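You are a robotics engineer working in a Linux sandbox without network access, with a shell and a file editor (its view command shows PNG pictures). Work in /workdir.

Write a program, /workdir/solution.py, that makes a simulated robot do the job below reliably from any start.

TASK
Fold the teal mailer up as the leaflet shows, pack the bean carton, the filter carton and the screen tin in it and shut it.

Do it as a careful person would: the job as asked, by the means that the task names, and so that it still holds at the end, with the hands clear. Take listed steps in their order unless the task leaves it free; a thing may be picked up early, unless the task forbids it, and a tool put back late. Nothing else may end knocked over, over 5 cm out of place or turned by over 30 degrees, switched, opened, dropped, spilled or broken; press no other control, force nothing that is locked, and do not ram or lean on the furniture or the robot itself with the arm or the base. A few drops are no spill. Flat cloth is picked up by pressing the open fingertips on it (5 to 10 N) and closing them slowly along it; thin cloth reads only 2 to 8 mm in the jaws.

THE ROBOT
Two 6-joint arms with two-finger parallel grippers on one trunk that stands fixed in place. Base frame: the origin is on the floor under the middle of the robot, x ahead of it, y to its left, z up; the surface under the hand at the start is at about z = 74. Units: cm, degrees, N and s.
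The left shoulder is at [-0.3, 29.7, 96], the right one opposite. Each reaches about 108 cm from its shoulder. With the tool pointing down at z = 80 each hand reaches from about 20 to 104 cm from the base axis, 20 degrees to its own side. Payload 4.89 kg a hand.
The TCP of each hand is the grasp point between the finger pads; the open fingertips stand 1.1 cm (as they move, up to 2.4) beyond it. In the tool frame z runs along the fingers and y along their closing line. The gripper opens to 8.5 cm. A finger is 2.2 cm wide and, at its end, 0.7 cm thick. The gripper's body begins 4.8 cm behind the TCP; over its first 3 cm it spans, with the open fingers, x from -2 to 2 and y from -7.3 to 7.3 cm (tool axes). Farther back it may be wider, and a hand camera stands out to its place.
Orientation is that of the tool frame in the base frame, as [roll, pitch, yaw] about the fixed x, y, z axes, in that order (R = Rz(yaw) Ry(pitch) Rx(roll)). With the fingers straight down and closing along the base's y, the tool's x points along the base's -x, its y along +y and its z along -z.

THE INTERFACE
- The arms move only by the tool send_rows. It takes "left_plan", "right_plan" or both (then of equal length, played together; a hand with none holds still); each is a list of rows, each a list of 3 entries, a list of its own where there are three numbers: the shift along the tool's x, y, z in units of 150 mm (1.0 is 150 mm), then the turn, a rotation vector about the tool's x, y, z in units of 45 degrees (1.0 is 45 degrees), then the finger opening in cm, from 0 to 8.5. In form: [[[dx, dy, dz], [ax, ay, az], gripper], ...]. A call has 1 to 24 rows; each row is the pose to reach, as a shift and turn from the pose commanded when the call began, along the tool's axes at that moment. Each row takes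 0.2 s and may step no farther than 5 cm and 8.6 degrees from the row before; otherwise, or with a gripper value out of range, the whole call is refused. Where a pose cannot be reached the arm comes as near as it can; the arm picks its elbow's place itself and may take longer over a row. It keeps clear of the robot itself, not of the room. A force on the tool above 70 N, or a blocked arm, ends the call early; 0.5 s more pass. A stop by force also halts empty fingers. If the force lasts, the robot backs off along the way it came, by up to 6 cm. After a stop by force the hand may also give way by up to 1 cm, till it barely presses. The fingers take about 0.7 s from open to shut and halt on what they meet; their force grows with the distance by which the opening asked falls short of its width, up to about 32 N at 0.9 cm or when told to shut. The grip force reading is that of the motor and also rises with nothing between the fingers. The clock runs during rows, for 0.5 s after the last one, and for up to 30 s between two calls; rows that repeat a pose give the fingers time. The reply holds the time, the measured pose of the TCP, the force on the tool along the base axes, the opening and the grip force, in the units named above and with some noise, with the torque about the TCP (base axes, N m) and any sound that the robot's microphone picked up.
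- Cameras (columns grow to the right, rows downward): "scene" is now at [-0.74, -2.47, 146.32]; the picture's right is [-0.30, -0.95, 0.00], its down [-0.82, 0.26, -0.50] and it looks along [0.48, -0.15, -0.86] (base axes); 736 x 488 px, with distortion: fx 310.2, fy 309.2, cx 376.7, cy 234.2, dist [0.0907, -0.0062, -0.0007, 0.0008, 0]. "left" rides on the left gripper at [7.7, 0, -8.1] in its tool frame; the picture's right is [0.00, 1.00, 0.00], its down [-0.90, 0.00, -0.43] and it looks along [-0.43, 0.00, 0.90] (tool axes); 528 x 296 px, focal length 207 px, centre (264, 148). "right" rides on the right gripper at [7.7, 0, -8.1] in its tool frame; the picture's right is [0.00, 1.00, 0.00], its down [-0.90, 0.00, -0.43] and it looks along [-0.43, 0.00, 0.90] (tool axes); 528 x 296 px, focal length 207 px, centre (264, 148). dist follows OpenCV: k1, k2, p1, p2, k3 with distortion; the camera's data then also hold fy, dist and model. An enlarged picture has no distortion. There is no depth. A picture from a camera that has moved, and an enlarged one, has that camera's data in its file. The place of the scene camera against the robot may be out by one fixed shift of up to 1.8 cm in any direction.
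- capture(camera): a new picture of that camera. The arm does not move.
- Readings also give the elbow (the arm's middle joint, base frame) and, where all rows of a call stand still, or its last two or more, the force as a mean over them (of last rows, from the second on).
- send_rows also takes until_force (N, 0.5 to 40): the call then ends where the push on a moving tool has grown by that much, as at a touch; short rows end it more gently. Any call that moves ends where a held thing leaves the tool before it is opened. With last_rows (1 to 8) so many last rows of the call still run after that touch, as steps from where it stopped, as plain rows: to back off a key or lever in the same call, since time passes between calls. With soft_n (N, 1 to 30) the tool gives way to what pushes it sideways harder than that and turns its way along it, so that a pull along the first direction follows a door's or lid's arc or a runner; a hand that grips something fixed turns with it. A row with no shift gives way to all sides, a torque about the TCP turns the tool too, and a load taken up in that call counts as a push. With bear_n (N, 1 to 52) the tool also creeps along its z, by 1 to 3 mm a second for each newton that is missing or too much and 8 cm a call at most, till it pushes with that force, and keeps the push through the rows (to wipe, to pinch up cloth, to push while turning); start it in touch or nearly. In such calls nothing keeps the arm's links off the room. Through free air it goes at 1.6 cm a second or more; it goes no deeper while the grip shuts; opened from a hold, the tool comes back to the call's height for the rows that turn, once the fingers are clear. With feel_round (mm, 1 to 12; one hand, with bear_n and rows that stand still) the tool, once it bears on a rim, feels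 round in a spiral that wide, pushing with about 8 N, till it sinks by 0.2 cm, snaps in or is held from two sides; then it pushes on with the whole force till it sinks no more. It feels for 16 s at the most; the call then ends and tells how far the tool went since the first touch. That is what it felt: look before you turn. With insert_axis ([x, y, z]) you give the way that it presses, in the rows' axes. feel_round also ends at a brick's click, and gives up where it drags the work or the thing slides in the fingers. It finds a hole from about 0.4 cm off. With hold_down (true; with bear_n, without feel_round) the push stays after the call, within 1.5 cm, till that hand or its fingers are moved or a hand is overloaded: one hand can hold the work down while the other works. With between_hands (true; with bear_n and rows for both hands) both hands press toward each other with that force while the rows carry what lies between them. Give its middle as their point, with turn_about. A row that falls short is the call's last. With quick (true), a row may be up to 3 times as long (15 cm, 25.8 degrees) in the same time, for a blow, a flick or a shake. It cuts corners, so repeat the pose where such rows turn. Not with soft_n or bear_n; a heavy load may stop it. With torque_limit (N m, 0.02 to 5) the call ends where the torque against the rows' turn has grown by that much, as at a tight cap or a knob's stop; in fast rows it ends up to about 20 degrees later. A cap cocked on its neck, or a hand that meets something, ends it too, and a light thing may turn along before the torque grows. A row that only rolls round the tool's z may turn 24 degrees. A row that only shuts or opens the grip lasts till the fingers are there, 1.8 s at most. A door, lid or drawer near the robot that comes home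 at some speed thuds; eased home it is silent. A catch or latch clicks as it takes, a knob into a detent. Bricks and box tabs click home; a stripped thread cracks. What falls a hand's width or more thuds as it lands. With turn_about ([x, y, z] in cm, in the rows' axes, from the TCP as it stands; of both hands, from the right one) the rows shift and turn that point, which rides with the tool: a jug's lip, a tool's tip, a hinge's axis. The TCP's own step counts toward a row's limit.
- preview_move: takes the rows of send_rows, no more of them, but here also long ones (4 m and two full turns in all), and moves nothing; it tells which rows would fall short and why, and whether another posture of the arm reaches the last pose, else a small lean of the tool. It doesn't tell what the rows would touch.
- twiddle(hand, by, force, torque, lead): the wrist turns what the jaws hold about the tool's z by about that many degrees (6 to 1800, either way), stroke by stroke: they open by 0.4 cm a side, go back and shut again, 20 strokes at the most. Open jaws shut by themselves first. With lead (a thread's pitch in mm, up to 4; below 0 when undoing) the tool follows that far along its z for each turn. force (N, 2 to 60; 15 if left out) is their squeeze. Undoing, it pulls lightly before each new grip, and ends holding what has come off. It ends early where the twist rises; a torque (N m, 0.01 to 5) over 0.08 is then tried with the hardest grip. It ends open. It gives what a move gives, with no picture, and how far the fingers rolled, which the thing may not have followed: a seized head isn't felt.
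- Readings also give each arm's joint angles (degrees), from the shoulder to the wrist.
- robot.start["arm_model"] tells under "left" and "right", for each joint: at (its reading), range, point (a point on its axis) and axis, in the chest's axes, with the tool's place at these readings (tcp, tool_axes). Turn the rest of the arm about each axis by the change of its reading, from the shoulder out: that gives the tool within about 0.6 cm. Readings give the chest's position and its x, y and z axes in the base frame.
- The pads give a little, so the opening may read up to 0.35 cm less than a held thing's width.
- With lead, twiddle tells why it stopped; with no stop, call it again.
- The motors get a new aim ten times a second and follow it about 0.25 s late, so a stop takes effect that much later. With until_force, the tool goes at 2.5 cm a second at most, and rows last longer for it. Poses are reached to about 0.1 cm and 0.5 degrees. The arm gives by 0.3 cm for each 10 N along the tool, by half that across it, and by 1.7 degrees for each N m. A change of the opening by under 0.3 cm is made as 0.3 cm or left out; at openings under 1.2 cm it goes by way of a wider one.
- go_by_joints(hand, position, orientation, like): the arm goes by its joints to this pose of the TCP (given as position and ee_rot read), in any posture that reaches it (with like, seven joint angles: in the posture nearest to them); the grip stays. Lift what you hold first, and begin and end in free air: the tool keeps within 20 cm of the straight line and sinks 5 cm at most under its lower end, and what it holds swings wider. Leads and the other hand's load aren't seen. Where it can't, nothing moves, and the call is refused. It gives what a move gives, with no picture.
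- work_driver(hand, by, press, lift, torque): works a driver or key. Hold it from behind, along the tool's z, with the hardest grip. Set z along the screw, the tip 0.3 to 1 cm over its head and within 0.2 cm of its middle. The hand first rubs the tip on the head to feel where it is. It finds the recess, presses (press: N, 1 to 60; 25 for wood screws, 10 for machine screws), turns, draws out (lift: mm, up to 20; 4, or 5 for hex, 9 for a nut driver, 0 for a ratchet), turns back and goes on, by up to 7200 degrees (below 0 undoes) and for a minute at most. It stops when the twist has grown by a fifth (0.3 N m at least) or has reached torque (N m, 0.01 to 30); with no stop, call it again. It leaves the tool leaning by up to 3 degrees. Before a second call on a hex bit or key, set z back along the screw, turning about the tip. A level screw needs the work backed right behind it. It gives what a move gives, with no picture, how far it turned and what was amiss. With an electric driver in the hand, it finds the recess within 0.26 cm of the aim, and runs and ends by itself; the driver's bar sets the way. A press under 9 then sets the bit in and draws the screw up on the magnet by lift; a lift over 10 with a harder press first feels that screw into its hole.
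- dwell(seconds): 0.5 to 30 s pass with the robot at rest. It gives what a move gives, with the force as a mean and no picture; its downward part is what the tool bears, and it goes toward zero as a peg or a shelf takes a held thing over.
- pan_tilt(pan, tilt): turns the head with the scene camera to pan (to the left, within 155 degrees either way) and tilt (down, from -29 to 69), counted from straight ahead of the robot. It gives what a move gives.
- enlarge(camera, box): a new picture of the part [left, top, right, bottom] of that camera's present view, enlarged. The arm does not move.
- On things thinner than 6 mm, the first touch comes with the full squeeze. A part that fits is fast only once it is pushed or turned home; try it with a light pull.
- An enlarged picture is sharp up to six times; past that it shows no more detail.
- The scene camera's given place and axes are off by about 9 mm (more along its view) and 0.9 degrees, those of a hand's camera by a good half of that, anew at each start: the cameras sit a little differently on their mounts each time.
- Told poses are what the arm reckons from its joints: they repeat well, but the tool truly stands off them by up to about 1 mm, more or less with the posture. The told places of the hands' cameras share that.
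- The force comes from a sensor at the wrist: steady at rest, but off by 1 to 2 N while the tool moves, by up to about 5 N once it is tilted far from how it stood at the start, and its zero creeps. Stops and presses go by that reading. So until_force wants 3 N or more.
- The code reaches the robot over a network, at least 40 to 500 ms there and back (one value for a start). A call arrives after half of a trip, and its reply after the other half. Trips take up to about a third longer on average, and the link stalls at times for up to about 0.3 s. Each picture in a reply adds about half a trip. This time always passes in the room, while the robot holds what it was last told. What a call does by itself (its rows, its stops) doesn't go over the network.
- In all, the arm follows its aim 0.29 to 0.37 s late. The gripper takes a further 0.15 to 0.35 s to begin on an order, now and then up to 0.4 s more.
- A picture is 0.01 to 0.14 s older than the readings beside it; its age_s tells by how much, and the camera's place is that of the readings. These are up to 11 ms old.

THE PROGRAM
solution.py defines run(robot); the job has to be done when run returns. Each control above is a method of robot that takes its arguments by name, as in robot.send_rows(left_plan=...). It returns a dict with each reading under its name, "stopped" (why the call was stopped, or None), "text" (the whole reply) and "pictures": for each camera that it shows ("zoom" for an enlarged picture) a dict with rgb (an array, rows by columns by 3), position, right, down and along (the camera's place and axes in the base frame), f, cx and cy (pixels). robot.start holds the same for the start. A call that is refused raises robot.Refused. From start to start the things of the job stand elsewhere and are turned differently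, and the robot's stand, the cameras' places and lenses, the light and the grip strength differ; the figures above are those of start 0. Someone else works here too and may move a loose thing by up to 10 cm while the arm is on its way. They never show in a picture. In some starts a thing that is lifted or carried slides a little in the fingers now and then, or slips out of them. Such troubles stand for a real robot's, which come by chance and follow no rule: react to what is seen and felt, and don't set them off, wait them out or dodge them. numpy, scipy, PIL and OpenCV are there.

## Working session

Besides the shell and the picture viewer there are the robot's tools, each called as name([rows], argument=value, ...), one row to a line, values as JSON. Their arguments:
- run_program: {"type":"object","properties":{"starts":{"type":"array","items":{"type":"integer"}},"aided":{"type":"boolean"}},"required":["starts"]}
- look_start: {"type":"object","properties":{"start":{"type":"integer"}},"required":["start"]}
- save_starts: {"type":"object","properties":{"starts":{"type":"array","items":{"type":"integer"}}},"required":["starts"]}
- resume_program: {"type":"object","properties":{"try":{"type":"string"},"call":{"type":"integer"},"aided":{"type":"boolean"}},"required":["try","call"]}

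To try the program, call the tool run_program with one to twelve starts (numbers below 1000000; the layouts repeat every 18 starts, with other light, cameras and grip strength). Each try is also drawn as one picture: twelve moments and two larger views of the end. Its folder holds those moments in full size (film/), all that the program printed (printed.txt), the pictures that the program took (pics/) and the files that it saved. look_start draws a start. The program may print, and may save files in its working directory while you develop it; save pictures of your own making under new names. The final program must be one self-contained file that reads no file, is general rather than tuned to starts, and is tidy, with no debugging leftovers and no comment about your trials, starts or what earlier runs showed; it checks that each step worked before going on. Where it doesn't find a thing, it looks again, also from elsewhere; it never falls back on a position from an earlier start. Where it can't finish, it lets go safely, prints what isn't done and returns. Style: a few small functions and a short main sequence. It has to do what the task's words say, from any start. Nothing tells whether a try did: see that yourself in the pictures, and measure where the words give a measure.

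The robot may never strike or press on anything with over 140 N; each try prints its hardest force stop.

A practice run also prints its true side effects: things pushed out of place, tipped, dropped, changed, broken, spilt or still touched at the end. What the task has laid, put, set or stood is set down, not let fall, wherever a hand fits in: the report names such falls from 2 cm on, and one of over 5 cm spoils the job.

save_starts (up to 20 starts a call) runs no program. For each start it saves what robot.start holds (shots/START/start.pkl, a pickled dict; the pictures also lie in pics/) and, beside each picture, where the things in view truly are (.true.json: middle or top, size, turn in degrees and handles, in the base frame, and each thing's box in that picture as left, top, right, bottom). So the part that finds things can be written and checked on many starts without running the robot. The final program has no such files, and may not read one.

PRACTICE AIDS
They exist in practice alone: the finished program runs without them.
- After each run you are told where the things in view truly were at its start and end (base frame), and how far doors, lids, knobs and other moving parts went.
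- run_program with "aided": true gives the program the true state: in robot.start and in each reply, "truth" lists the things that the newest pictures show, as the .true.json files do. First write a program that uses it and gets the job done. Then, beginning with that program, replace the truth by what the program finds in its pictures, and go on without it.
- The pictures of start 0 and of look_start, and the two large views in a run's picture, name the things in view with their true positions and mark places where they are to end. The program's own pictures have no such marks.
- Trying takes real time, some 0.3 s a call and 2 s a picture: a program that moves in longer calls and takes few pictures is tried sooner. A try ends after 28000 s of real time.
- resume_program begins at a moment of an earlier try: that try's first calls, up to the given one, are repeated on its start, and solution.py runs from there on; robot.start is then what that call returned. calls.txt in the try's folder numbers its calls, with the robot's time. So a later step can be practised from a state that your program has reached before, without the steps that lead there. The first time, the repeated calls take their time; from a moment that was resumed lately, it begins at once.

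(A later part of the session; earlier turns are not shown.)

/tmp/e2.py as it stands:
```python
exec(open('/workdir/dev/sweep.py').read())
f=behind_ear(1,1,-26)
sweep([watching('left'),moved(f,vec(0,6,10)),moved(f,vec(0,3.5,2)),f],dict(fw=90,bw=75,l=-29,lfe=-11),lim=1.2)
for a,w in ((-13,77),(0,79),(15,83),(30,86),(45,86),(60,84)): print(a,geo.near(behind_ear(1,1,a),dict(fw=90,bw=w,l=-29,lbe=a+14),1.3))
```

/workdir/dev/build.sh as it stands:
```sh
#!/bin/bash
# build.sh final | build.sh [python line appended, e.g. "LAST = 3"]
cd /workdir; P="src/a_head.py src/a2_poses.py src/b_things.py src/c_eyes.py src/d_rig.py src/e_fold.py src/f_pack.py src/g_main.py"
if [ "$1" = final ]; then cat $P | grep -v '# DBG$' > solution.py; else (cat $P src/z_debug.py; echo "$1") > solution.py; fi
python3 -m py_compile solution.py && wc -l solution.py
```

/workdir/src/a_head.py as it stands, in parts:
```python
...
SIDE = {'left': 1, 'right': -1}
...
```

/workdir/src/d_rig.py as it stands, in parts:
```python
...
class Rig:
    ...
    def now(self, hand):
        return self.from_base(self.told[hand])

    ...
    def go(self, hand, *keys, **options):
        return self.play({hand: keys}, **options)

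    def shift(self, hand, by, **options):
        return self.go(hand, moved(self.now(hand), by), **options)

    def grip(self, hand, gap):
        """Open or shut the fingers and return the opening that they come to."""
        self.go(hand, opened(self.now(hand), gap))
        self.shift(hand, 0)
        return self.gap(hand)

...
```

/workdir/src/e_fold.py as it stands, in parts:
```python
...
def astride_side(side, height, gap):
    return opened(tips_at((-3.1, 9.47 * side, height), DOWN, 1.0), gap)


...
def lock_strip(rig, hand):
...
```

```bash
cd /workdir; cat src/a_head.py src/a2_poses.py src/d_rig.py
```

```text
"""Fold the teal mailer, pack the two cartons and the tin in it and shut it.

Units are cm, degrees and N. The mailer's frame has its origin on the table under the middle
of the mailer's floor, with x toward the lid and y to the left. A pose of a hand is
(position, orientation, opening); a place of a thing is (x, y, z, yaw) in the base frame.
"""
import re
from collections import namedtuple
from contextlib import suppress

import cv2
import numpy as np
from scipy.optimize import least_squares
from scipy.spatial.transform import Rotation

X, Y, Z = np.eye(3)
TABLE = 74.0
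SIDE = {'left': 1, 'right': -1}
OTHER = {'left': 'right', 'right': 'left'}


class Missed(Exception):
    """A step did not have its effect."""


def need(fact, otherwise):
    if not fact:
        raise Missed(otherwise)


# ---------------------------------------------------------------- geometry

def vec(*values):
    return np.array(values, float)


def unit(v):
    return np.asarray(v, float) / np.linalg.norm(v)


def sin(deg):
    return np.sin(np.radians(deg))


def cos(deg):
    return np.cos(np.radians(deg))


def turn(axis, deg):
    return Rotation.from_rotvec(unit(axis) * deg, degrees=True).as_matrix()


def placed(points, place):
    return np.asarray(points, float) @ turn(Z, place[3]).T + place[:3]


def prism(outline, height):
    return np.array([(x, y, z) for x, y in outline for z in (0, height)], float)


def block(length, width, height):
    return prism([(x * length / 2, y * width / 2) for x in (-1, 1) for y in (-1, 1)], height)


def mirrored(outline):
    return [(x, -y) for x, y in outline]


Pose = namedtuple('Pose', 'at axes gap')


def aim(along, camera):
    """Tool axes with the fingers along one direction and the hand's camera toward another."""
    z = unit(along)
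    x = unit(camera - z * (camera @ z))
    return np.column_stack([x, np.cross(z, x), z])


def lean(way, deg, camera=-X):
    """Tool axes with the fingers down and the wrist leaning that way."""
    return aim(-Z * cos(deg) - unit(way) * sin(deg), camera)


DOWN = aim(-Z, -X)


def tip_reach(gap):
    """How far the fingertips stand beyond the TCP at this opening."""
    return np.sqrt(5.75 ** 2 - (gap / 2 - 0.57) ** 2) - 3.3


def tips_at(point, axes, gap, dx=0.0, dy=0.0, dz=0.0):
    """The pose that puts the spot (dx, dy, dz) from the middle of the fingertips at the point."""
    return Pose(np.asarray(point, float) - axes @ vec(dx, dy, tip_reach(gap) + dz), axes, gap)


def against(point, normal, axes, gap, finger=0):
    """The pose in which a fingertip (0: both, shut) touches the plane through the point."""
    if finger:
        corners = [(-0.4, 0), (0.4, 0), (1.1 * finger, -0.7)]
    else:
        corners = [(-0.8, 0), (0.8, 0), (-1.5, -0.7), (1.5, -0.7)]
    depth = max(-normal @ axes @ vec(x, y, z) for x in (-1.1, 1.1) for y, z in corners)
    return tips_at(point + depth * normal, axes, gap, dy=finger * (gap / 2 + 0.4))


def moved(pose, by):
    return pose._replace(at=pose.at + by)


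def backed(pose, by):
    return moved(pose, -by * pose.axes[:, 2])


def opened(pose, gap):
    return pose._replace(gap=gap)


def reflected(pose, side):
    """A pose of the left hand as it is (side 1) or its mirror image for the right hand (side -1)."""
    flip = vec(1, side, 1)
    return Pose(pose.at * flip, pose.axes * np.outer(flip, flip), pose.gap)


def swung(pose, point, axis, deg):
    swing = turn(axis, deg)
    return Pose(vec(*point) + swing @ (pose.at - point), swing @ pose.axes, pose.gap)


# ---------------------------------------------------------------- the robot

class Rig:
    """The hands and the cameras. Poses go in and come out in the mailer's frame."""

    def __init__(self, robot):
        self.robot, self.last, self.clicks = robot, robot.start, 0
        self.place, self.shape = vec(0, 0, TABLE, 0), BLANK
        self.mounts, self.gains, self.scene = {camera: np.zeros(6) for camera in MOUNT_ERROR}, {}, None
        self.told = {hand: self.measured(hand, float(np.clip(self.gap(hand), 0, 8.5))) for hand in SIDE}

    def call(self, control, **arguments):
        self.last = {**self.last, **getattr(self.robot, control)(**arguments)}
        self.clicks += sum(line.count('click') for line in self.last['text'].split('\n') if line.startswith('heard'))
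        trace(self, control, arguments)  # DBG
        return self.last

    def measured(self, hand, gap):
        axes = Rotation.from_euler('xyz', self.last[hand + '_ee_rot'], degrees=True).as_matrix()
        return Pose(vec(*self.last[hand + '_position']), axes, gap)

    def sync(self, hand):
        self.told[hand] = self.measured(hand, self.told[hand].gap)

    def to_base(self, pose):
        return Pose(placed(pose.at, self.place), turn(Z, self.place[3]) @ pose.axes, pose.gap)

    def from_base(self, pose):
        back = turn(Z, -self.place[3])
        return Pose(back @ (pose.at - self.place[:3]), back @ pose.axes, pose.gap)

    def now(self, hand):
        return self.from_base(self.told[hand])

    def gap(self, hand):
        return self.last[hand + '_finger_gap']

    def force(self, hand):
        return turn(Z, -self.place[3]) @ self.last[hand + '_wrist_force']

    def rows(self, paths, step):
        """The paths cut into short steps: (index of the key pose aimed at, {hand: pose in the base frame})."""
        rows, here = [], {hand: self.told[hand] for hand in paths}
        for index, keys in enumerate(zip(*paths.values())):
            there = {hand: self.to_base(key) for hand, key in zip(paths, keys)}
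            shifts = {hand: there[hand].at - here[hand].at for hand in paths}
            turns = {hand: Rotation.from_matrix(here[hand].axes.T @ there[hand].axes).as_rotvec() for hand in paths}
            count = int(max(max(np.linalg.norm(shifts[hand]) / step, np.linalg.norm(turns[hand]) / 0.135) for hand in paths)) + 1
            for part in np.arange(1, count + 1) / count:
                rows.append((index, {hand: Pose(here[hand].at + part * shifts[hand],
                                                here[hand].axes @ Rotation.from_rotvec(part * turns[hand]).as_matrix(),
                                                there[hand].gap) for hand in paths}))
            here = there
        return rows

    def row(self, hand, pose):
        at, axes, _ = self.told[hand]
        spin = Rotation.from_matrix(axes.T @ pose.axes).as_rotvec(degrees=True)
        return [(axes.T @ (pose.at - at) / 15).tolist(), (spin / 45).tolist(), float(pose.gap)]

    def play(self, paths, step=4.0, **options):
        """Move the hands through their key poses. Tells whether a touch or a lost load ended the move."""
        rows = self.rows(paths, step)
        for first in range(0, len(rows), 24):
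            part = rows[first:first + 24]
            why = self.call('send_rows', **{hand + '_plan': [self.row(hand, row[hand]) for _, row in part] for hand in paths}, **options)['stopped']
            number = re.search(r'row (\d+)', why or '')
            index, reached = part[min(int(number.group(1)), len(part)) - 1 if number else -1]
            self.told.update(reached)
            for hand in paths:
                strayed = np.linalg.norm(self.told[hand].at - self.last[hand + '_position']) > 0.3
                if why or 'bear_n' in options or strayed and np.linalg.norm(self.force(hand)) < 2.5:
                    self.sync(hand)
            if 'out of reach' in self.last['text']:
                for hand in paths:
                    self.sync(hand)
                raise Missed('a pose is out of reach')
            if why and 'left the tool' in why:
                return self.play({hand: keys[index:] for hand, keys in paths.items()}, step, **options)
            if why:
                need('until_force' in options and 'as was asked' in why, why)
                return True
        return False

    def go(self, hand, *keys, **options):
        return self.play({hand: keys}, **options)

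    def shift(self, hand, by, **options):
        return self.go(hand, moved(self.now(hand), by), **options)

    def grip(self, hand, gap):
        """Open or shut the fingers and return the opening that they come to."""
        self.go(hand, opened(self.now(hand), gap))
        self.shift(hand, 0)
        return self.gap(hand)

    def wait(self, seconds):
        self.call('dwell', seconds=seconds)

    def view(self, camera, picture):
        if camera not in self.gains:
            self.gains[camera] = white_balance(picture['rgb'])
        return View(camera, picture, self.mounts[camera], self.gains[camera])

    def look(self, camera):
        return self.view(camera, self.call('capture', camera=camera)['pictures'][camera])

    def zoom(self, middle, radius):
        """The scene camera's view of what lies within the radius about a point of the base frame."""
        size = vec(*self.scene.picture['rgb'].shape[1::-1])
        pixel, scale = self.scene.project(middle[:3])
        half = size / 2 * min(1.0, 2 * radius * scale[0] / size[1])
        pixel = np.clip(pixel, half, size - half)
        box = [int(edge) for edge in (*(pixel - half), *(pixel + half))]
        return self.view('scene', self.call('enlarge', camera='scene', box=box)['pictures']['zoom'])


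def watching(hand, height=28.0):
    """Beside the mailer, with the hand's camera turned toward it."""
    return tips_at((2, 19 * SIDE[hand], height), aim(-Z, SIDE[hand] * Y), 6.0)


def stand_clear(rig):
    """Let go, draw both hands back the way they point and bring them beside the mailer."""
    for hand in SIDE:
        if rig.now(hand).at[2] < 20:
            with suppress(Missed):
                let_go(rig, hand, min(8.5, rig.gap(hand) + 2.0))
    with suppress(Missed):
        rig.play({hand: [watching(hand)] for hand in SIDE})


def let_go(rig, hand, gap=3.0, back=9.0):
    rig.go(hand, opened(rig.now(hand), gap))
    rig.go(hand, backed(rig.now(hand), back))


def survey(rig):
    """Find the flat blank and calibrate all three cameras on it."""
    for pan in (None, 0, 25, -25):
        if pan is not None:
            rig.call('pan_tilt', pan=pan, tilt=55)
        rig.mounts['scene'][:] = 0
        rig.scene = rig.look('scene')
        rig.place, seen = refine([rig.scene], BLANK, search([rig.scene], BLANK, vec(47, 12, TABLE, 0), 26, 42, 3), calibrate=['scene'])
        if seen > 110:
            break
    need(seen > 110, 'the flat mailer is not in sight')
    close_up, views = rig.zoom(placed(8 * X, rig.place), 30), []
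    for poses in ({hand: tips_at((2, 17 * side, 30), DOWN, 8.5) for hand, side in SIDE.items()},
                  {hand: tips_at((10, 17 * side, 30), aim(-Z, side * Y), 8.5) for hand, side in SIDE.items()}):
        rig.play({hand: [pose] for hand, pose in poses.items()})
        views += [rig.look(hand) for hand in SIDE]
    place, _ = refine(views, BLANK, search(views, BLANK, rig.place, 6, 3, 3), calibrate=list(SIDE))
    rig.mounts['scene'][:3] += close_up.axes.T @ (place - rig.place)[:3]
    rig.place, seen = refine(views + [close_up], BLANK, place, calibrate=list(MOUNT_ERROR))
    note(rig, f'survey {rig.place} seen {seen:.0f} each {[round(refine([v], BLANK, rig.place)[1]) for v in views + [close_up]]} mounts {rig.mounts}', True)  # DBG
    need(seen > 400, 'the views of the mailer disagree')


def find_mailer(rig):
    for hand in SIDE:
        rig.sync(hand)
    views = [rig.zoom(rig.place, 30)] + [rig.look(hand) for hand in SIDE]
    place, seen = refine(views, rig.shape, search(views, rig.shape, rig.place, 11, 15, 3))
    note(rig, f'mailer {place} seen {seen:.0f} each {[(q[0][[0, 1, 3]] - place[[0, 1, 3]], round(q[1])) for q in [refine([v], rig.shape, place) for v in views]]}', True)  # DBG
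    need(seen > 35, 'the mailer is not in sight')
    rig.place = place


def come_over(rig, hand, pose):
    """Bring one hand behind its pose and the other beside the mailer, and see where the mailer is now."""
    rig.play({hand: [backed(pose, 14)], OTHER[hand]: [watching(OTHER[hand])]})
    find_mailer(rig)


def take_hold(rig, hand, pose, thickness, what):
    """Pinch a wall of the mailer, coming in along the fingers."""
    come_over(rig, hand, pose)
    rig.go(hand, backed(pose, 8), pose)
    need(abs(rig.grip(hand, 0) - thickness) < 0.6 * thickness, f'the fingers missed the {what}')
```

```bash
cd /workdir; cat src/b_things.py src/c_eyes.py src/f_pack.py src/g_main.py src/z_debug.py
```

```text
# ---------------------------------------------------------------- the things

Shape = namedtuple('Shape', 'colour solids')
Item = namedtuple('Item', 'name width height half_turn shape')


def panel(*half):
    """A panel of the flat blank that lies across its middle line."""
    return [prism(list(half) + mirrored(half), 0.3)]


def panels(*outline):
    """A left panel of the flat blank and its twin on the right."""
    return [prism(outline, 0.3), prism(mirrored(outline), 0.3)]


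EAR = [(6.2, 9.5), (12.9, 9.5), (12.8, 12.3), (11.3, 14.8), (6.2, 14.8)]
STRIPS = panels((-6, 9.8), (6, 9.8), (6, 17.1), (-6, 17.1)) + panels((-5.55, 17.1), (5.55, 17.1), (5.25, 24.7), (-5.25, 24.7))
FRONT = panel((-13.1, 9.5), (-5.9, 9.5)) + panels(*[(-x, y) for x, y in EAR])
BACK = (panel((5.9, 8.7), (24.67, 8.7)) + panel((24.67, 8), (30, 8), (31.1, 6.5)) + panels(*EAR)
        + panels((13.5, 8.7), (23.9, 8.7), (21.6, 14.8), (18.3, 14.9), (16.6, 14), (14.4, 11.6)))

# The parts of the mailer whose pose is certain at each stage.
BLANK = Shape('teal', FRONT + STRIPS + BACK)
FRONT_UP = Shape('teal', STRIPS + BACK)
WALLS_UP = Shape('teal', STRIPS)
BOX = Shape('teal', [np.array([(x, y, z) for x, z in ((-5.95, 0), (5.95, 0), (-5.7, 7.4), (5.9, 7.4)) for y in (-9.82, 9.82)])])
ONE_SIDE_UP = Shape('teal', STRIPS[::2] + BOX.solids)

DISC = [(2.8 * cos(a), 2.8 * sin(a)) for a in range(0, 360, 20)]
ITEMS = (Item('bean carton', 5.5, 1.9, 90, Shape('red', [block(9.5, 5.5, 1.9)])),
         Item('filter carton', 5.2, 1.7, 90, Shape('yellow', [block(7.5, 5.2, 1.7)])),
         Item('screen tin', 5.6, 1.7, 0, Shape('blue', [prism(DISC, 1.7)])))


# ---------------------------------------------------------------- seeing

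WOOD = vec(180, 130, 78)
MOUNT_ERROR = {'scene': (2.0, 1.0), 'left': (0.5, 0.5), 'right': (0.5, 0.5)}
# Tests on log(red / green) and log(blue / green) of a balanced picture.
COLOURS = {'wood': lambda r, b: (b < -0.38) & (abs(r + 0.36 * b - 0.16) < 0.12),
           'teal': lambda r, b: (r < 0.02) & (b + 0.6 * r < -0.12) & (b > -0.7),
           'red': lambda r, b: r + 0.36 * b > 0.32,
           'yellow': lambda r, b: (r + 0.36 * b < 0.05) & (b < -0.58) & (r > -0.2),
           'blue': lambda r, b: (b > -0.14) & (b + 0.6 * r > -0.12) & (r < 0.4)}


def white_balance(rgb):
    """Channel gains that give the table's wood its standard colour."""
    hsv = cv2.cvtColor(np.float32(rgb) / 255, cv2.COLOR_RGB2HSV)
    wood = rgb[(hsv[..., 0] > 15) & (hsv[..., 0] < 65) & (hsv[..., 1] > 0.3) & (hsv[..., 2] > 0.1)]
    return WOOD / np.median(wood, axis=0) if len(wood) else np.ones(3)


class View:
    """A picture with its camera; mount is that camera's error (shift and turn, in its own axes)."""

    def __init__(self, camera, picture, mount, gains):
        self.camera, self.picture, self.mount = camera, picture, mount
        self.axes = np.column_stack([picture[name] for name in ('right', 'down', 'along')])
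        rgb = cv2.GaussianBlur(np.float32(picture['rgb'] * gains), (0, 0), 1.0) + 4
        chroma = np.log(rgb[..., 0] / rgb[..., 1]), np.log(rgb[..., 2] / rgb[..., 1])
        self.masks = {name: np.pad(np.int8(test(*chroma) & (rgb.max(-1) > 25)) * 2 - 1, 1) for name, test in COLOURS.items()}

    def project(self, points, mount=None):
        """Pixels of the points, and the pixels that a centimetre spans there."""
        pic, mount = self.picture, self.mount if mount is None else mount
        seen = ((points - pic['position']) @ self.axes - mount[:3]) @ Rotation.from_rotvec(mount[3:], degrees=True).as_matrix()
        depth = np.maximum(seen[..., 2:], 1.0)
        flat = seen[..., :2] / depth
        r2 = np.minimum((flat ** 2).sum(-1, keepdims=True), 4.0)
        k1, k2 = pic.get('dist', (0, 0))[:2]
        focal = vec(pic['f'], pic.get('fy', pic['f']))
        return vec(pic['cx'], pic['cy']) + focal * flat * (1 + k1 * r2 + k2 * r2 ** 2), pic['f'] / depth

    def shows(self, colour, pixels):
        """1 where a pixel has the colour, -1 where it has another, 0 outside the picture."""
        mask = self.masks[colour]
        column, row = (np.clip(pixels[..., i] + 1, 0, mask.shape[1 - i] - 1).astype(int) for i in (0, 1))
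        return mask[row, column]

    def outline(self, shape, place, spacing):
        """Points of the shape along its outline in this view, and the outward directions in the picture."""
        points, normals = [np.zeros((0, 3))], [np.zeros((0, 2))]
        for solid in shape.solids:
            pixels = self.project(placed(solid, place))[0]
            hull = cv2.convexHull(np.float32(pixels), returnPoints=False).ravel()
            for a, b in zip(hull, np.roll(hull, -1)):
                count = int(round(np.linalg.norm(solid[b] - solid[a]) / spacing))
                along = unit(pixels[b] - pixels[a])
                points.append(solid[a] + np.outer(np.arange(count) + 0.5, solid[b] - solid[a]) / max(count, 1))
                normals.append(np.tile((along[1], -along[0]), (count, 1)))
        return np.vstack(points), np.vstack(normals)

    def edges(self, shape, place, within):
        """Outline points that have an edge of the shape's colour near them, with that edge's pixel and normal."""
        points, normals = self.outline(shape, place, 0.6)
        pixels, scale = self.project(placed(points, place))
        span = normals * np.maximum(within * scale, 2.5)
        profile = self.shows(shape.colour, pixels[:, None] + np.linspace(-1, 1, 41)[:, None] * span[:, None])
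        good = (profile[:, :5] > 0).all(1) & (profile[:, -5:] < 0).all(1) & ((np.diff(profile) != 0).sum(1) == 1)
        return points[good], (pixels + profile.mean(1, keepdims=True) * span)[good], normals[good]

    def misfit(self, edges, place, mount=None):
        points, found, normals = edges
        pixels, scale = self.project(placed(points, place), mount)
        return ((pixels - found) / scale * normals).sum(1)


def search(views, shape, guess, span, turn_span, turn_step):
    """The place near the guess at which most of the shape's outline is seen, to the centimetre."""
    shifts = np.array([(x, y, 0) for x in range(-span, span + 1) for y in range(-span, span + 1)], float)
    best = (-1, guess)
    for yaw in np.arange(-turn_span, turn_span + 1, turn_step):
        place, score = guess + vec(0, 0, 0, yaw), np.zeros(len(shifts))
        for view in views:
            points, normals = view.outline(shape, place, 1.2)
            pixels, scale = view.project(placed(points, place) + shifts[:, None])
            step = 0.8 * scale * normals
            score += ((view.shows(shape.colour, pixels - step) > 0) & (view.shows(shape.colour, pixels + step) < 0)).sum(1)
        if score.max() > best[0]:
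            near_best = shifts[score >= 0.95 * score.max()]
            top = shifts[score.argmax()]
            best = (score.max(), place + np.r_[near_best[np.abs(near_best - top).max(1) <= 1].mean(0), 0])
    return best[1]


def refine(views, shape, place, slack=(2, 2, 0.001, 6), calibrate=(), passes=(1.4, 0.9, 0.6)):
    """Fit the place, and the mounts of the cameras to calibrate, to the edges in the views.

    Returns the place and the length of outline that the views confirm.
    """
    mounts = {view.camera: view.mount for view in views}
    start = np.concatenate([place, *[np.zeros(6) for _ in calibrate]])
    spread = np.concatenate([slack, *[np.repeat(MOUNT_ERROR[camera], 3) for camera in calibrate]])

    def misfits(state):
        trial = dict(zip(calibrate, state[4:].reshape(-1, 6)))
        return np.concatenate([view.misfit(found, state[:4], trial.get(view.camera)) for view, found in zip(views, edges)])

    state = np.concatenate([place, *[mounts[camera] for camera in calibrate]])
    for within in passes:
        edges = [view.edges(shape, state[:4], within) for view in views]
        state = least_squares(lambda s: np.r_[np.arcsinh(misfits(s) / (0.2 * within)), (s - start) / spread], state, loss='soft_l1').x
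        for camera, mount in zip(calibrate, state[4:].reshape(-1, 6)):
            mounts[camera][:] = mount
    return state[:4], 0.6 * (np.abs(misfits(state)) < 0.25).sum()


# ---------------------------------------------------------------- packing

STACK = 0.5
CARRY = 9.5


def find_item(rig, item, guess, span):
    """The item's place on the table outside the mailer, or None."""
    views = [rig.zoom(guess, span + 6), rig.look('right')]
    place, seen = refine(views, item.shape, search(views, item.shape, guess, span, item.half_turn, 15), passes=(1.0, 0.7, 0.5))
    note(rig, f'{item.name} {place} seen {seen:.0f}', item.name)  # DBG
    outside = np.abs((place - rig.place)[:3] @ turn(Z, rig.place[3]))[:2] > (7, 11)
    return place if seen > 14 and outside.any() else None


def look_for(rig, item):
    """Look over the table beside and before the mailer, from several places if need be."""
    for x, y in ((0, -26), (14, -26), (-8, -36), (10, -40), (-8, -14)):
        rig.go('right', tips_at((x, y, 26), DOWN, 8.5))
        place = find_item(rig, item, np.r_[placed((4, -26, 0), rig.place), rig.place[3]], 32)
        if place is not None:
            return place
    raise Missed(f'the {item.name} is not in sight')


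def grasp_of(rig, item, place, other=0):
    """Fingers across the item's width; other grasps lie along a carton or round the tin."""
    yaw, along = ((place[3] - rig.place[3] + 90) % 180 - 90, 1.5 * other) if item.half_turn else (60 * other, 0)
    pose = tips_at(place[:3] + 0.3 * Z, turn(Z, rig.place[3] + yaw) @ DOWN, item.width, dx=along)
    return opened(rig.from_base(pose), item.width + 1.4)


def holds(rig, item):
    return abs(rig.gap('right') - item.width) < 0.6


def crowding(rig, view, grasp):
    """How much of the table under the hand's wide ends and its camera is taken up, in coarse steps."""
    spots = [spot for a in range(-2, 3) for b in range(5, 9) for spot in ((a, b, 0), (a, -b, 0), (b + 1, a, 0))]
    table = placed((grasp.at + spots @ grasp.axes.T) * (1, 1, 0), rig.place)
    return (view.shows('wood', view.project(table)[0]) < 0).sum() // 6


def pick_up(rig, item):
    place, view = look_for(rig, item), rig.look('right')
    note(rig, f'crowding {[crowding(rig, view, grasp_of(rig, item, place, other)) for other in (0, 1, -1)]}')  # DBG
    for other in sorted((0, 1, -1), key=lambda other: crowding(rig, view, grasp_of(rig, item, place, other))):
        for _ in range(4):
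            rig.go('right', moved(grasp_of(rig, item, place, other), 9 * Z))
            earlier, place = place, find_item(rig, item, place, 13)
            need(place is not None, f'the {item.name} is out of sight')
            if np.linalg.norm((place - earlier)[:2]) < 2:
                break
        grasp = grasp_of(rig, item, place, other)
        rig.go('right', moved(grasp, 7 * Z), moved(grasp, 4.5 * Z))
        if not rig.go('right', grasp, until_force=6):
            rig.grip('right', item.width - 1)
            return need(holds(rig, item), f'the fingers missed the {item.name}')
        rig.go('right', moved(grasp, 9 * Z))
    raise Missed(f'the fingers find no room at the {item.name}')


def over_stack(item, height, x=STACK, y=0.0):
    return opened(tips_at((x, y, height + 0.3), DOWN, item.width), item.width - 1)


def seat_in_hand(rig, item):
    """How far the held item's middle lies beyond the fingers, toward the lid."""
    expected = np.r_[rig.told['right'].at - (tip_reach(item.width) + 0.3) * Z, rig.place[3]]
    views = [rig.look('right')]
    place, seen = refine(views, item.shape, search(views, item.shape, expected, 3, 0, 1), slack=(2, 0.3, 0.3, 2), passes=(1.0, 0.6, 0.4))
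    note(rig, f'in hand {turn(Z, -rig.place[3]) @ (place - expected)[:3]} {place[3] - expected[3]:.1f} seen {seen:.0f}', item.name)  # DBG
    return (place - expected)[:3] @ turn(Z, rig.place[3]) @ X if seen > 13 else 0.0


def lies_in_mailer(rig, item):
    view = rig.look('right')
    spots = placed([(x, y, 3.5) for x in range(-4, 6) for y in range(-8, 9)], rig.place)
    note(rig, f'area {(view.shows(item.shape.colour, view.project(spots)[0]) > 0).sum()}', item.name)  # DBG
    return (view.shows(item.shape.colour, view.project(spots)[0]) > 0).sum() > 12


def pack(rig, item):
    """Lay the item on the stack in the middle of the mailer, clear of the wings and the tuck flap."""
    rig.play({hand: [watching(hand)] for hand in SIDE})
    find_mailer(rig)
    pick_up(rig, item)
    picked, door = rig.now('right'), over_stack(item, CARRY, -4)
    way = [moved(picked, CARRY * Z), moved(door, -20 * Y), door]
    rig.go('right', *way)
    if holds(rig, item):
        x = STACK - seat_in_hand(rig, item)
        rig.go('right', over_stack(item, CARRY, x))
        rig.go('right', over_stack(item, -0.5, x), until_force=4)
        if rig.now('right').at[2] > over_stack(item, 7 - item.height).at[2]:
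            rig.go('right', over_stack(item, CARRY, x), *way[::-1], moved(picked, 2 * Z))
            rig.go('right', picked, until_force=4)
            raise Missed(f'the {item.name} did not go down into the mailer')
        rig.grip('right', item.width + 1.2)
        rig.go('right', opened(over_stack(item, CARRY - 1, x), item.width + 1.2))
    rig.go('right', opened(door, 7.5))
    packed = lies_in_mailer(rig, item)
    rig.go('right', opened(moved(door, vec(0, -16, 3)), 7.5))
    need(packed, f'the {item.name} slipped out of the fingers')


# ---------------------------------------------------------------- shutting

def astride_lid(angle, gap, bite=9.4, off=0.0):
    """Open fingers astride the lid's corner, the rear one on the lid's outside, that far from its hinge."""
    point = vec(5.9, 2.0, 7.45) + bite * vec(-sin(angle), 0, cos(angle)) + 0.15 * vec(cos(angle), 0, sin(angle))
    axes = lean(X, max(0, -angle), Y)
    return tips_at(point + (off - gap / 2) * np.cross(axes[:, 2], Y), axes, gap)


def tuck_held(angle, tuck):
    """As astride_lid, with the front finger bending the tuck flap in to that angle."""
    return astride_lid(angle, 3.87 * (sin(angle) + cos(angle) * np.tan(np.radians(180 - angle - tuck))) + 0.4, 7.6)


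def lid_angle(rig):
    """How far the lid leans forward from upright; each hand's camera sees its far edge against the table."""
    rig.play({hand: [watching(hand)] for hand in SIDE})
    find_mailer(rig)
    angles, seen = np.arange(-20, 91, 2), []
    for hand, side in SIDE.items():
        view = rig.look(hand)
        edge = placed([(5.9 - 9.5 * sin(angle), -8.4 * side, 7.6 + 9.5 * cos(angle)) for angle in angles], rig.place)
        seen.append(view.shows('teal', view.project(edge)[0]) > 0)
    note(rig, f'lid {["".join(".#"[int(k)] for k in s) for s in seen]}')  # DBG
    return min(angles[seen[0] & seen[1]], default=90)


def shut_lid(rig):
    angle = lid_angle(rig)
    start = min(angle - 8, 44) if angle > 0 else LID - 2
    pin = tips_at((0, -9.95, 7.6), lean(-Y, 30, -Y), 8.0, dx=-0.5)
    rig.go('right', moved(pin, vec(0, -7, 12)), moved(pin, vec(0, -2, 5)), moved(pin, Z))
    bear_down(rig, 'right', 20)
    first = astride_lid(start, 8.5, off=1.0)
    rig.go('left', backed(first, 11), first)
    rig.go('left', *[astride_lid(angle, 8.5) for angle in np.linspace(start + 4, 48, 9)])
    need(np.linalg.norm(rig.force('left')) < 12, 'a wing of the lid lies on the rim')
    rig.go('left', astride_lid(48, 7), *[astride_lid(48, 6, bite) for bite in (9.4, 8.5, 7.6)])
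    rig.go('left', tuck_held(48, 100), tuck_held(49, 113), tuck_held(50, 126))
    rig.shift('left', 0)
    for angle, tuck in ((56, 126), (62, 126), (68, 122)):
        rig.go('left', tuck_held(angle, tuck))
        need(np.linalg.norm(rig.force('left')) < 22, 'the tuck flap does not go in')
    rig.go('left', astride_lid(70, 5.5, 7.6), astride_lid(73, 7, 7.6))
    rig.go('left', astride_lid(80, 7, 7.6), astride_lid(86, 7, 7.6), until_force=15)
    bear_down(rig, 'left', 12)
    rig.wait(5)
    rig.shift('left', 9 * Z)
    rig.shift('right', vec(0, -4, 8))
    need(lid_angle(rig) > 76, 'the lid springs open')


# ---------------------------------------------------------------- the job

def attempt(rig, step, *arguments):
    """Do a step; where it misses, stand clear and do it again."""
    for tries_left in (2, 1, 0):
        note(rig, f'== {step.__name__} {arguments and getattr(arguments[0], "name", arguments[0])}', True)  # DBG
        try:
            return step(rig, *arguments)
        except Missed as why:
            note(rig, f'MISSED {why}', True)  # DBG
            if not tries_left:
                raise
            print(f'{why}: trying again')
            stand_clear(rig)


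def run(robot):
    rig = Rig(robot)
    steps = [(survey,), (fold_front,), (fold_back,), (fold_ears, 'left'), (fold_ears, 'right'),
             (fold_right_side,), (fold_left_side,), (fold_tuck,), (fold_wing, 'left'), (fold_wing, 'right'),
             *[(pack, item) for item in ITEMS], (shut_lid,)]
    steps = resume(rig, steps)  # DBG
    try:
        for step in steps:
            attempt(rig, *step)
    except (Missed, robot.Refused) as why:
        print(f'The mailer is not packed and shut: {why}')
        stand_clear(rig)
    note(rig, 'END', True)  # DBG


# ---- development only
import json, sys
np.set_printoptions(precision=2, suppress=True, linewidth=250)
LOG = open('log.txt', 'w'); COUNT = [0]; KNOWN = {}
FIRST, LAST, STATE = 0, 99, None
def truth_of(r):
    t = r.get('truth', []); t = t['things'] if isinstance(t, dict) else t
    return {th['name']: th for th in t}
def angles(r):
    t = truth_of(r); m = t.get('teal mailer', {})
    return ' '.join(f"{''.join(w[0] for w in n.split()[2:])}={th['now']:.0f}" for n, th in sorted(t.items()) if 'now' in th and 'mailer' in n and abs(th['now']) > 1.5) + (f" @{m['centre']} {m['yaw'] + 90:.0f} t{m.get('tilt')}" if m else '')
def trace(rig, control, arguments):
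    COUNT[0] += 1; r = rig.last; f = sys._getframe(2)
    while f.f_code.co_name in ('play', 'go', 'shift', 'grip', 'wait', 'look', 'zoom', '<listcomp>'): f = f.f_back
    out = f"{COUNT[0]} t{r['time']:.0f} {f.f_code.co_name}:{f.f_lineno}"
    for h in SIDE:
        if h + '_plan' in arguments:
            p = rig.from_base(rig.measured(h, 0)); out += f" {h[0]} {p.at + p.axes[:, 2] * tip_reach(min(8.5, max(0, rig.gap(h))))} F{np.round(rig.force(h), 1)} g{rig.gap(h)}"
    if control != 'send_rows': out += f" {control} {arguments.get('camera', '')}"
    extra = [l[:150] for l in r['text'].split('\n') if not l.startswith(('left', 'right', 'chest', 'head', 'time')) and 'as was asked' not in l and control in ('send_rows', 'dwell') and l.strip()]
    print(out, 'TOUCH' if r['stopped'] and 'as was asked' in r['stopped'] else '', '|', angles(r), *(['!!', extra] if extra else []), file=LOG, flush=True)
def note(rig, text, more=None):
    if isinstance(more, str) and more in truth_of(rig.last): th = truth_of(rig.last)[more]; text += f" true {th['centre']} {th['yaw']} t{th.get('tilt')}"
    print('#', COUNT[0], text, '|', angles(rig.last), file=LOG, flush=True)
    if text.startswith('=='): print('STATE', json.dumps(dict(call=COUNT[0], place=rig.place.tolist(), gaps={h: rig.told[h].gap for h in SIDE}, mounts={k: v.round(3).tolist() for k, v in rig.mounts.items()}, gains={k: v.round(3).tolist() for k, v in rig.gains.items()}, shape=[k for k, v in globals().items() if v is rig.shape][0])), file=LOG, flush=True)
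def resume(rig, steps):
    if STATE:
        COUNT[0] = STATE['call']; rig.place = vec(*STATE['place']); rig.shape = globals()[STATE['shape']]
        rig.mounts = {k: vec(*v) for k, v in STATE['mounts'].items()}; rig.gains = {k: vec(*v) for k, v in STATE['gains'].items()}
        rig.told = {h: opened(rig.told[h], STATE['gaps'][h]) for h in SIDE}; rig.scene = rig.look('scene')
    return steps[FIRST:LAST]
def fail_once(name):
    real = globals()[name]
    def once(*a):
        globals()[name] = real; return False
    globals()[name] = once
```

```bash
cd /workdir; sed -n '/^def close_strip/,/^def on_lid/p' dev/debug_053.py; cat dev/xbuild.py; cat dev/e2.py; ls dev; ls runs | tail -20; cat dev/lk.sh; cat dev/lock.py
```

```text
def close_strip(rig, hand):
    """Bring the inner wall down and lift its tabs over the floor. Tells whether it lies against the outer one."""
    side = SIDE[hand]
    for bend in ((65, 40, 5.8, 8), (70, 50, 5.2, 5), (75, 60, 4.4, 0), (80, 67, 3.6, 0), (85, 73, 2.8, 0), (88, 81, 1.9, 0)):
        rig.go(hand, on_strip(side, 90, *bend))
    rig.go(hand, astride_side(side, 2.8, 1.2))
    rig.grip(hand, 0)
    for lift in (0.45, 0.45, 0.45, 0.3, 0.3, 0, 0, 0):
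        if rig.gap(hand) > 1.15:
            rig.shift(hand, lift * Z)
    return 0.7 < rig.gap(hand) <= 1.15


def press_tabs(rig, hand, clicks):
    """Let the tabs find their slots and press on the wall till so many clicks have been heard."""
    for force in (35, 40, 40):
        rig.shift(hand, -3 * Z, until_force=4)
        rig.grip(hand, 2.2)
        rig.go(hand, astride_side(SIDE[hand], 3.3, 2.2))
        rig.grip(hand, 0)
        while rig.clicks < clicks and rig.force(hand)[2] < force and rig.now(hand).at[2] > 3.6:
            rig.shift(hand, -0.22 * Z)
        if rig.clicks >= clicks:
            rig.go(hand, astride_side(SIDE[hand], 3.3, 0))
            return True
    return False


def lock_strip(rig, hand):
    side, clicks = SIDE[hand], rig.clicks + 2
    if not (close_strip(rig, hand) and press_tabs(rig, hand, clicks)):
        # The strip has to spring open beside the fingers, or they would lift the mailer by it.
        rig.go(hand, astride_side(side, 3.6, 3.0), *[on_strip(side, 90, *bend) for bend in ((70, 60, 5, 0), (55, 45, 7, 5), (45, 30, 8.5, 10))])
        rig.go(hand, moved(rig.now(hand), vec(0, 3 * side, 6)))
        raise Missed(f'the {hand} tabs did not click home')


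def on_lid(pose, wall, lid):
# xbuild.py run hand expfile : build solution.py that resumes just before the first lock of that hand
import sys,re,json,subprocess
run,hand,exp=sys.argv[1:4]; st=None; place=None
for l in open(f'/workdir/runs/{run}/log.txt'):
    if l.startswith('STATE'): st=json.loads(l[6:])
    m=re.match(r'# \d+ mailer \[(.*?)\]',l)
    if m: place=[float(v) for v in m[1].split()]
    m=re.match(rf'(\d+) t\d+ close_strip:\d+ {hand[0]} ',l)
    if m: call=int(m[1])-1; break
st.update(call=call,place=place,gaps={'left':3.2,'right':5.8} if hand=='right' else {'left':5.8,'right':0.0})
subprocess.run(['/workdir/dev/build.sh',f"STATE={st}; XH='{hand}'\n"+open('/workdir/dev/x_head.py').read()+open(exp).read()])
print(run,'call',call)
def experiment(rig, hand):
    lock_strip(rig, hand)
allshots.py
base.py
build.sh
chroma.py
debug_053.py
e1.py
e2.py
e3.py
geo.py
lg.sh
lib.py
lib_v1.py
lk.sh
lock.py
maskv.py
mk.sh
mock.py
mont.py
off.py
ops.py
ops_planC.py
ops_v1.py
out.sh
rect.py
ser.py
sweep.py
x_head.py
xbuild.py
047_start12
048_start1
048_start12
048_start13
048_start2
048_start5
048_start7
052_start12
053_start15
053_start16
053_start17
053_start42
053_start44
053_start45
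053_start46
053_start5
054_start45
055_start16
056_start17
057_start17
#!/bin/bash
# lk.sh run step nth : log of the nth attempt of a step, short form
grep -v -E '^STATE|capture|enlarge' /workdir/runs/$1/log.txt | awk -v s="== $2" -v k=$3 'index($0,"== "){f=0} index($0,s){n++; if(n==k)f=1} f' | sed -E 's/ +/ /g; s/\[ /[/g; s/ \]/]/g; s/, 74\.[0-9]\]/]/; s/ t0$//; s/array//g; s/ t[0-9]+ / /; s/:[0-9]+ / /; s/ @.*\] [-0-9]+( t0)?//; s/ (lfe|lbe|tf|llw|rlw)=[-0-9]+//g; s/heard: //; s/each .*\|/|/' | cut -c1-${4:-170}
import sys,re
# lock.py run r|l : the lock phases, one line per attempt
for run in sys.argv[2:]:
  side=sys.argv[1]; out=[]
  for l in open(f'/workdir/runs/{run}/log.txt'):
    if 'MISSED' in l and out: out.append('MISSED\n   ')
    m=re.match(rf'(\d+) t\d+ (close_strip|press_tabs):(\d+) {side} \[(.*?)\] F\[(.*?)\] g([\d.]+)',l)
    if m and float(m[6])<3.0:
        p=[float(v) for v in m[4].split()]; F=[float(v) for v in m[5].split()]; g=lambda k:(re.search(rf'\b{k}=(-?\d+)',l) or [0,'_'])[1]; t=re.search(r'\] -?\d+ t(\d+)',l)
        s=f"{'P' if m[2][0]=='p' else ''}z{p[2]:.1f} F{F[2]:.0f} g{float(m[6]):.2f} {g(side+'wt')}/{g(side+'iw')}"+(f' t{t[1]}' if t and t[1]!='0' else '')+' CLICK'*l.count('click')
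        if not out or out[-1].split()[2:]!=s.split()[2:] or abs(F[2])>6: out.append(s)
  print(run,side,'; '.join(out))
```

```bash
cd /workdir; cat dev/x_head.py; cat > dev/e4.py <<'EOF'
def press_tabs(rig, hand, clicks):
    side = SIDE[hand]
    for ease, height, gap, force in ((1.3, 1.0, 1.3, 15), (2.2, 3.3, 0, 35), (2.2, 3.3, 0, 40), (2.2, 3.3, 0, 40)):
        rig.grip(hand, ease)
        rig.go(hand, astride_side(side, height, ease))
        rig.grip(hand, gap)
        lowest = rig.now(hand).at[2] - (1.0 if gap else 2.2)
        while rig.clicks < clicks and rig.force(hand)[2] < force and rig.now(hand).at[2] > lowest:
            rig.shift(hand, -0.22 * Z)
        if rig.clicks < clicks and not gap:
            rig.shift(hand, -3 * Z, until_force=4)
        if rig.clicks >= clicks:
            rig.go(hand, astride_side(side, height, gap))
            return True
    return False
def experiment(rig, hand):
    lock_strip(rig, hand)
EOF
python3 dev/xbuild.py 053_start17 right dev/e4.py; python3 dev/lock.py r 053_start{5,15,16,17,42,44,45,46} | cut -c1-1500
```

```text
# ---- experiment harness
def xtrace(rig, control, arguments):
    COUNT[0] += 1; r = rig.last; h = XH; s = h
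    t = truth_of(r); g = lambda n: t.get('teal mailer ' + n, {}).get('now', '_')
    p = rig.from_base(rig.measured(h, 0)); tip = p.at + p.axes[:, 2] * tip_reach(min(8.5, max(0, rig.gap(h)))); F = rig.force(h)
    if control in ('send_rows', 'dwell'):
        print(f"{COUNT[0]} {TAG[0]} y{abs(tip[1]):.2f} z{tip[2]:.2f} F{F[1] * SIDE[h]:.0f},{F[2]:.0f} g{rig.gap(h):.2f} {g(s + ' outer wall')}/{g(s + ' wall top')}/{g(s + ' inner wall')} f{g('front wall')} b{g('back wall')} t{t.get('teal mailer', {}).get('tilt')}" + ' CLICK' * r['text'].count('click') + (' STOP' if r['stopped'] else ''), file=LOG, flush=True); TAG[0] = ''
trace = xtrace; TAG = ['']
def tag(s): TAG[0] = s
def run(robot):
    rig = Rig(robot); resume(rig, [])
    try:
        experiment(rig, XH)
    except Missed as why:
        print('MISSED', why, file=LOG, flush=True)
1121 solution.py
053_start17 call 119
053_start5 r z3.6 F3 g2.77 98/56; z3.4 F5 g2.16 95/68; z3.4 F13 g1.88 85/82; z3.4 F14 g1.79 83/85; z3.4 F13 g1.76 82/87; z3.4 F5 g0.95 69/111; Pz3.4 F1 g0.92 69/111; Pz3.5 F0 g2.24 72/92; Pz3.4 F1 g2.24 73/91; Pz3.3 F-0 g0.95 70/110; Pz3.3 F-1 g0.92 70/110; Pz3.3 F9 g0.92 70/110; Pz3.3 F16 g0.92 70/110; Pz3.3 F20 g0.92 70/110; Pz3.3 F24 g0.92 71/109; Pz3.2 F28 g0.95 75/105; Pz3.2 F32 g0.95 80/100 CLICK CLICK; Pz3.2 F0 g0.95 81/99
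053_start15 r z3.6 F2 g2.68 98/57; z3.4 F5 g2.16 96/67; z3.4 F14 g2.00 90/75; z3.4 F14 g2.00 90/76; z3.4 F14 g2.00 89/76; z3.4 F5 g2.00 89/77; z3.6 F0 g1.92 87/80 t1; z4.1 F-1 g1.56 77/94 t2; z4.3 F-2 g1.43 74/99 t2; z4.7 F-0 g0.91 69/111 t1; Pz3.6 F0 g2.24 70/92; Pz3.4 F2 g2.24 73/91; Pz3.4 F2 g0.96 69/111; Pz3.4 F2 g0.91 69/111; Pz3.4 F7 g0.91 69/111; Pz3.4 F12 g0.91 69/111; Pz3.4 F17 g0.91 69/111; Pz3.4 F21 g0.91 69/111; Pz3.4 F26 g0.91 69/111; Pz3.4 F34 g0.91 69/111; Pz3.4 F38 g0.91 70/111; Pz3.4 F1 g0.91 70/110; Pz3.4 F-0 g2.21 69/110; Pz3.3 F0 g0.96 71/109; Pz3.3 F10 g0.96 71/109; Pz3.3 F16 g0.96 71/109; Pz3.3 F23 g0.96 71/109; Pz3.3 F28 g0.91 71/109; Pz3.3 F32 g0.91 71/109; Pz3.3 F36 g0.91 71/109; Pz3.3 F43 g0.96 72/108; Pz3.0 F0 g0.96 84/97 CLICK CLICK; Pz3.2 F0 g2.24 83/96; Pz3.4 F-1 g0.96 84/97
053_start16 r z3.8 F4 g2.75 99/53; z3.5 F5 g2.20 98/64; z3.5 F13 g2.11 97/66; z3.5 F13 g2.11 97/66; z3.5 F13 g2.11 96/67; z3.7 F-1 g2.09 94/70 t1; z4.2 F-2 g1.87 87/80 t1; z4.3 F-4 g1.85 85/82 t2; z4.7 F-4 g1.72 81/88 t2; z4.7 F-3 g1.67 81/88 t2; z4.7 F-3 g1.67 80/89 t2; MISSED
   ; z3.6 F1 g2.68 59/97; z3.2 F0 g1.76 65/104; z2.9 F2 g1.23 69/107; z2.9 F2 g0.97 69/111; z2.9 F2 g0.92 69/111; Pz2.9 F0 g2.29 66/98; Pz3.3 F-2 g2.29 66/98 t1; Pz3.3 F-0 g0.92 69/111 t1; Pz2.9 F10 g0.92 69/111; Pz2.9 F15 g0.92 69/111; Pz2.9 F20 g0.92 69/111; Pz2.9 F23 g0.92 69/111; Pz2.6 F24 g0.92 69/111; Pz2.5 F24 g0.92 70/110; Pz2.2 F24 g0.92 70/110; Pz1.5 F-0 g0.92 80/101; Pz1.7 F-1 g2.24 78/101; Pz3.5 F-0 g0.97 79/102; Pz3.5 F12 g0.97 79/102; Pz3.5 F15 g0.97 79/102; Pz3.5 F18 g0.97 79/102; Pz3.5 F24 g0.97 79/102; Pz3.5 F27 g0.97 79/101; Pz3.5 F31 g0.97 80/100 CLICK CLICK; Pz3.5 F-1 g0.97 80/100; MISSED
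   
053_start17 r z3.6 F1 g2.84 97/56; z3.3 F4 g2.24 97/65; z3.4 F13 g2.20 97/66; z3.4 F13 g2.20 97/66; z3.4 F13 g2.16 96/66; z3.4 F3 g2.16 96/67; z3.6 F-0 g2.12 94/69 t1; z4.2 F-1 g1.92 86/80 t2; z4.4 F-2 g1.88 85/82 t2; z4.6 F-2 g1.76 82/86 t2; z4.6 F-2 g1.76 82/87 t2; MISSED
   ; z3.6 F1 g2.88 83/71; z3.3 F3 g2.00 88/78; z3.1 F8 g1.84 82/86; z3.1 F8 g1.76 80/89; z3.1 F10 g1.76 79/90; z3.2 F1 g1.60 75/96; z3.6 F-0 g0.92 69/111; Pz3.2 F0 g2.28 71/92; Pz3.3 F0 g0.92 69/111; Pz3.3 F7 g0.92 70/111; Pz3.3 F10 g0.92 70/110; Pz3.3 F15 g0.92 70/110; Pz3.2 F18 g0.96 79/101; Pz3.0 F21 g0.96 80/100 CLICK CLICK; Pz3.3 F0 g0.96 80/100; MISSED
   ; MISSED
   
053_start42 r z3.6 F1 g2.70 98/58; z3.4 F5 g2.17 96/67; z3.4 F13 g2.01 90/76; z3.5 F13 g2.01 89/76; z3.4 F13 g1.98 89/77; z3.5 F3 g1.98 88/78; z3.8 F1 g1.60 77/94 t1; z4.1 F-1 g1.33 72/103 t1; z4.4 F-1 g0.91 69/111 t1; Pz3.6 F1 g0.91 70/111; Pz3.6 F1 g2.24 71/92; Pz3.4 F1 g2.24 74/90; Pz3.4 F1 g0.95 69/111; Pz3.4 F7 g0.95 69/111; Pz3.4 F12 g0.95 69/111; Pz3.4 F18 g0.91 70/111; Pz3.4 F22 g0.91 70/110; Pz3.4 F28 g0.91 70/110; Pz3.4 F34 g0.91 70/110; Pz3.4 F39 g0.91 70/110; Pz3.3 F1 g0.91 71/109; Pz3.4 F0 g2.20 75/104; Pz3.4 F-0 g2.20 76/104; Pz3.2 F0 g0.95 76/104; Pz3.2 F10 g0.95 76/104; Pz3.2 F13 g0.95 76/104; Pz3.2 F17 g0.95 76/104; Pz3.2 F26 g0.95 76/104; Pz3.2 F31 g0.95 77/104; Pz3.2 F39 g0.95 77/103; Pz3.2 F43 g0.95 78/102; Pz3.2 F0 g0.95 79/102; Pz3.2 F0 g2.20 79/100; Pz3.2 F-0 g0.95 79/101; Pz3.2 F10 g0.95 79/101; Pz3.2 F16 g0.95 79/101; Pz3.2 F19 g0.95 79/101; Pz3.2 F26 g0.95 79/101; Pz3.2 F30 g0.95 80/101; Pz3.2 F35 g0.95 80/101 CLICK CLICK; Pz3.2 F0 g0.95 80/101
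053_start44 r z3.6 F2 g2.73 98/56; z3.3 F3 g2.17 94/69; z3.3 F12 g1.99 88/78; z3.3 F14 g1.96 88/78; z3.3 F13 g1.96 87/80; z3.3 F3 g1.89 85/82; z3.6 F-1 g0.94 70/111; Pz3.5 F0 g0.91 70/110; Pz3.5 F0 g2.27 70/93; Pz3.4 F1 g2.27 73/90; Pz3.3 F0 g0.94 69/111; Pz3.3 F8 g0.94 69/111; Pz3.3 F16 g0.94 69/111; Pz3.2 F18 g0.94 70/110; Pz3.0 F18 g0.94 70/110; Pz3.0 F20 g0.91 70/110; Pz3.0 F26 g0.91 70/110; Pz3.0 F31 g0.91 70/110; Pz3.0 F37 g0.91 72/108; Pz2.9 F-0 g0.94 80/100 CLICK CLICK; Pz2.9 F0 g2.20 80/99; Pz3.3 F-1 g0.94 81/100
053_start45 r z3.6 F3 g2.68 98/57; z3.6 F-0 g2.76 98/57; z3.4 F6 g2.16 97/66; z3.5 F15 g2.04 93/71; z3.5 F16 g2.04 92/72; z3.5 F15 g2.04 92/72; z3.5 F3 g2.00 91/73; z3.7 F0 g1.96 89/76 t1; z4.1 F-1 g1.72 81/88 t2; z4.4 F-2 g1.64 78/92 t2; z4.5 F-3 g1.56 76/95 t3; z4.6 F-3 g1.52 76/96 t3; z4.6 F-3 g1.48 75/97 t3; MISSED
   ; z3.5 F1 g2.56 56/102; z3.2 F1 g1.96 62/105; z2.9 F1 g0.96 66/114; z2.9 F1 g0.92 66/114; Pz2.9 F1 g2.24 63/102; Pz3.3 F-0 g2.24 63/102 t1; Pz3.3 F1 g0.92 66/114 t1; Pz3.0 F8 g0.92 66/114 t1; Pz3.0 F13 g0.92 66/114; Pz2.9 F17 g0.92 66/114; Pz2.9 F22 g0.92 66/114; Pz2.9 F27 g0.92 66/114; Pz2.9 F34 g0.92 66/114; Pz2.9 F39 g0.92 66/114; Pz2.9 F2 g0.92 67/113; Pz2.9 F0 g2.24 63/102; Pz3.3 F-0 g2.24 63/102 t1; Pz3.3 F0 g0.92 66/114 t1; Pz3.0 F7 g0.92 66/114; Pz2.9 F12 g0.92 66/114; Pz2.9 F17 g0.92 66/114; Pz2.9 F24 g0.92 66/114; Pz2.9 F29 g0.92 66/114; Pz2.9 F34 g0.92 66/114; Pz2.9 F39 g0.92 66/114; Pz2.9 F43 g0.92 67/113; Pz2.8 F0 g0.92 68/112; Pz2.9 F1 g2.24 63/101; Pz3.4 F-1 g2.28 63/101 t1; Pz3.4 F0 g0.92 66/114; Pz3.1 F0 g0.92 66/114 t1; Pz2.9 F5 g0.92 66/114; Pz2.9 F10 g0.92 66/114; Pz2.9 F15 g0.92 66/114; Pz2.9 F21 g0.92 66/114; Pz2.9 F24 g0.92 66/114; Pz2.9 F31 g0.92 66/114; Pz2.9 F36 g0.92 66/114; Pz2.9 F40 g0.92 66/114; MISSED
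   ; z3.6 F1 g2.80 56/99; z3.2 F2 g1.84 62/106; z2.9 F3 g0.96 67/113; z2.9 F4 g0.92 67/113; Pz2.9 F1 g2.24 63/102; Pz3.2 F-1 g2.24 63/102 t1; Pz3.2 F0 g0.92 66/114 t1; Pz2.9 F8 g0.92 66/114 t1; Pz2.9 F12 g0.92 66/114 t1; Pz2.9 F17 g0.92 66/114; Pz2.9 F22 g0.92 66/114; Pz2.9 F27 g0.92 66/114; Pz2.9 F34 g0.92 66/114; Pz2.9 F39 g0.92 66/114; Pz2.9 F0 g2.24 63/102; Pz3.3 F-1 g2.24 63/102 t1; Pz3.2 F0 g0.92 68/112 t1; Pz2.9 F10 g0.92 68/112 t1; Pz2.9 F15 g0.92 68/112 t1; Pz2.9 F19 g0.92 68/112; Pz2.9 F24 g0.92 68/112; Pz2.9 F29 g0.92 68/112; Pz2.9 F34 g0.92 68/112; Pz2.9 F38 g0.92 68/112; Pz2.9 F43 g0.92 68/112; Pz2.9 F1 g0.92 69/111; Pz2.9 F0 g2.24 64/101; Pz3.3 F-1 g2.24 63/101 t1; Pz3.3 F-1 g0.92 65/115 t1; Pz3.1 F0 g0.92 65/114 t1; Pz2.9 F2 g0.92 66/114 t1; Pz2.9 F8 g0.92 66/114 t1; Pz2.9 F12 g0.92 66/114; Pz2.9 F18 g0.92 66/114; Pz2.9 F23 g0.92 66/114; Pz2.9 F28 g0.92 66/114; Pz2.8 F31 g0.92 68/112; Pz2.6 F32 g0.96 69/111; Pz2.5 F32 g0.96 70/111; MISSED
   
053_start46 r z3.7 F3 g2.74 98/56; z3.5 F4 g2.16 97/66; z3.5 F14 g2.09 94/70; z3.5 F15 g2.09 94/70; z3.5 F14 g2.09 93/71; z3.5 F3 g2.05 92/72; z3.8 F-1 g0.94 69/111; Pz3.8 F-1 g2.27 72/90; Pz3.3 F1 g2.27 75/89; Pz3.3 F-0 g0.97 70/110; Pz3.3 F12 g0.97 70/110; Pz3.3 F17 g0.97 71/109; Pz3.2 F20 g0.97 80/101; Pz3.1 F22 g0.97 80/100 CLICK CLICK; Pz3.2 F-0 g0.97 80/100
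```

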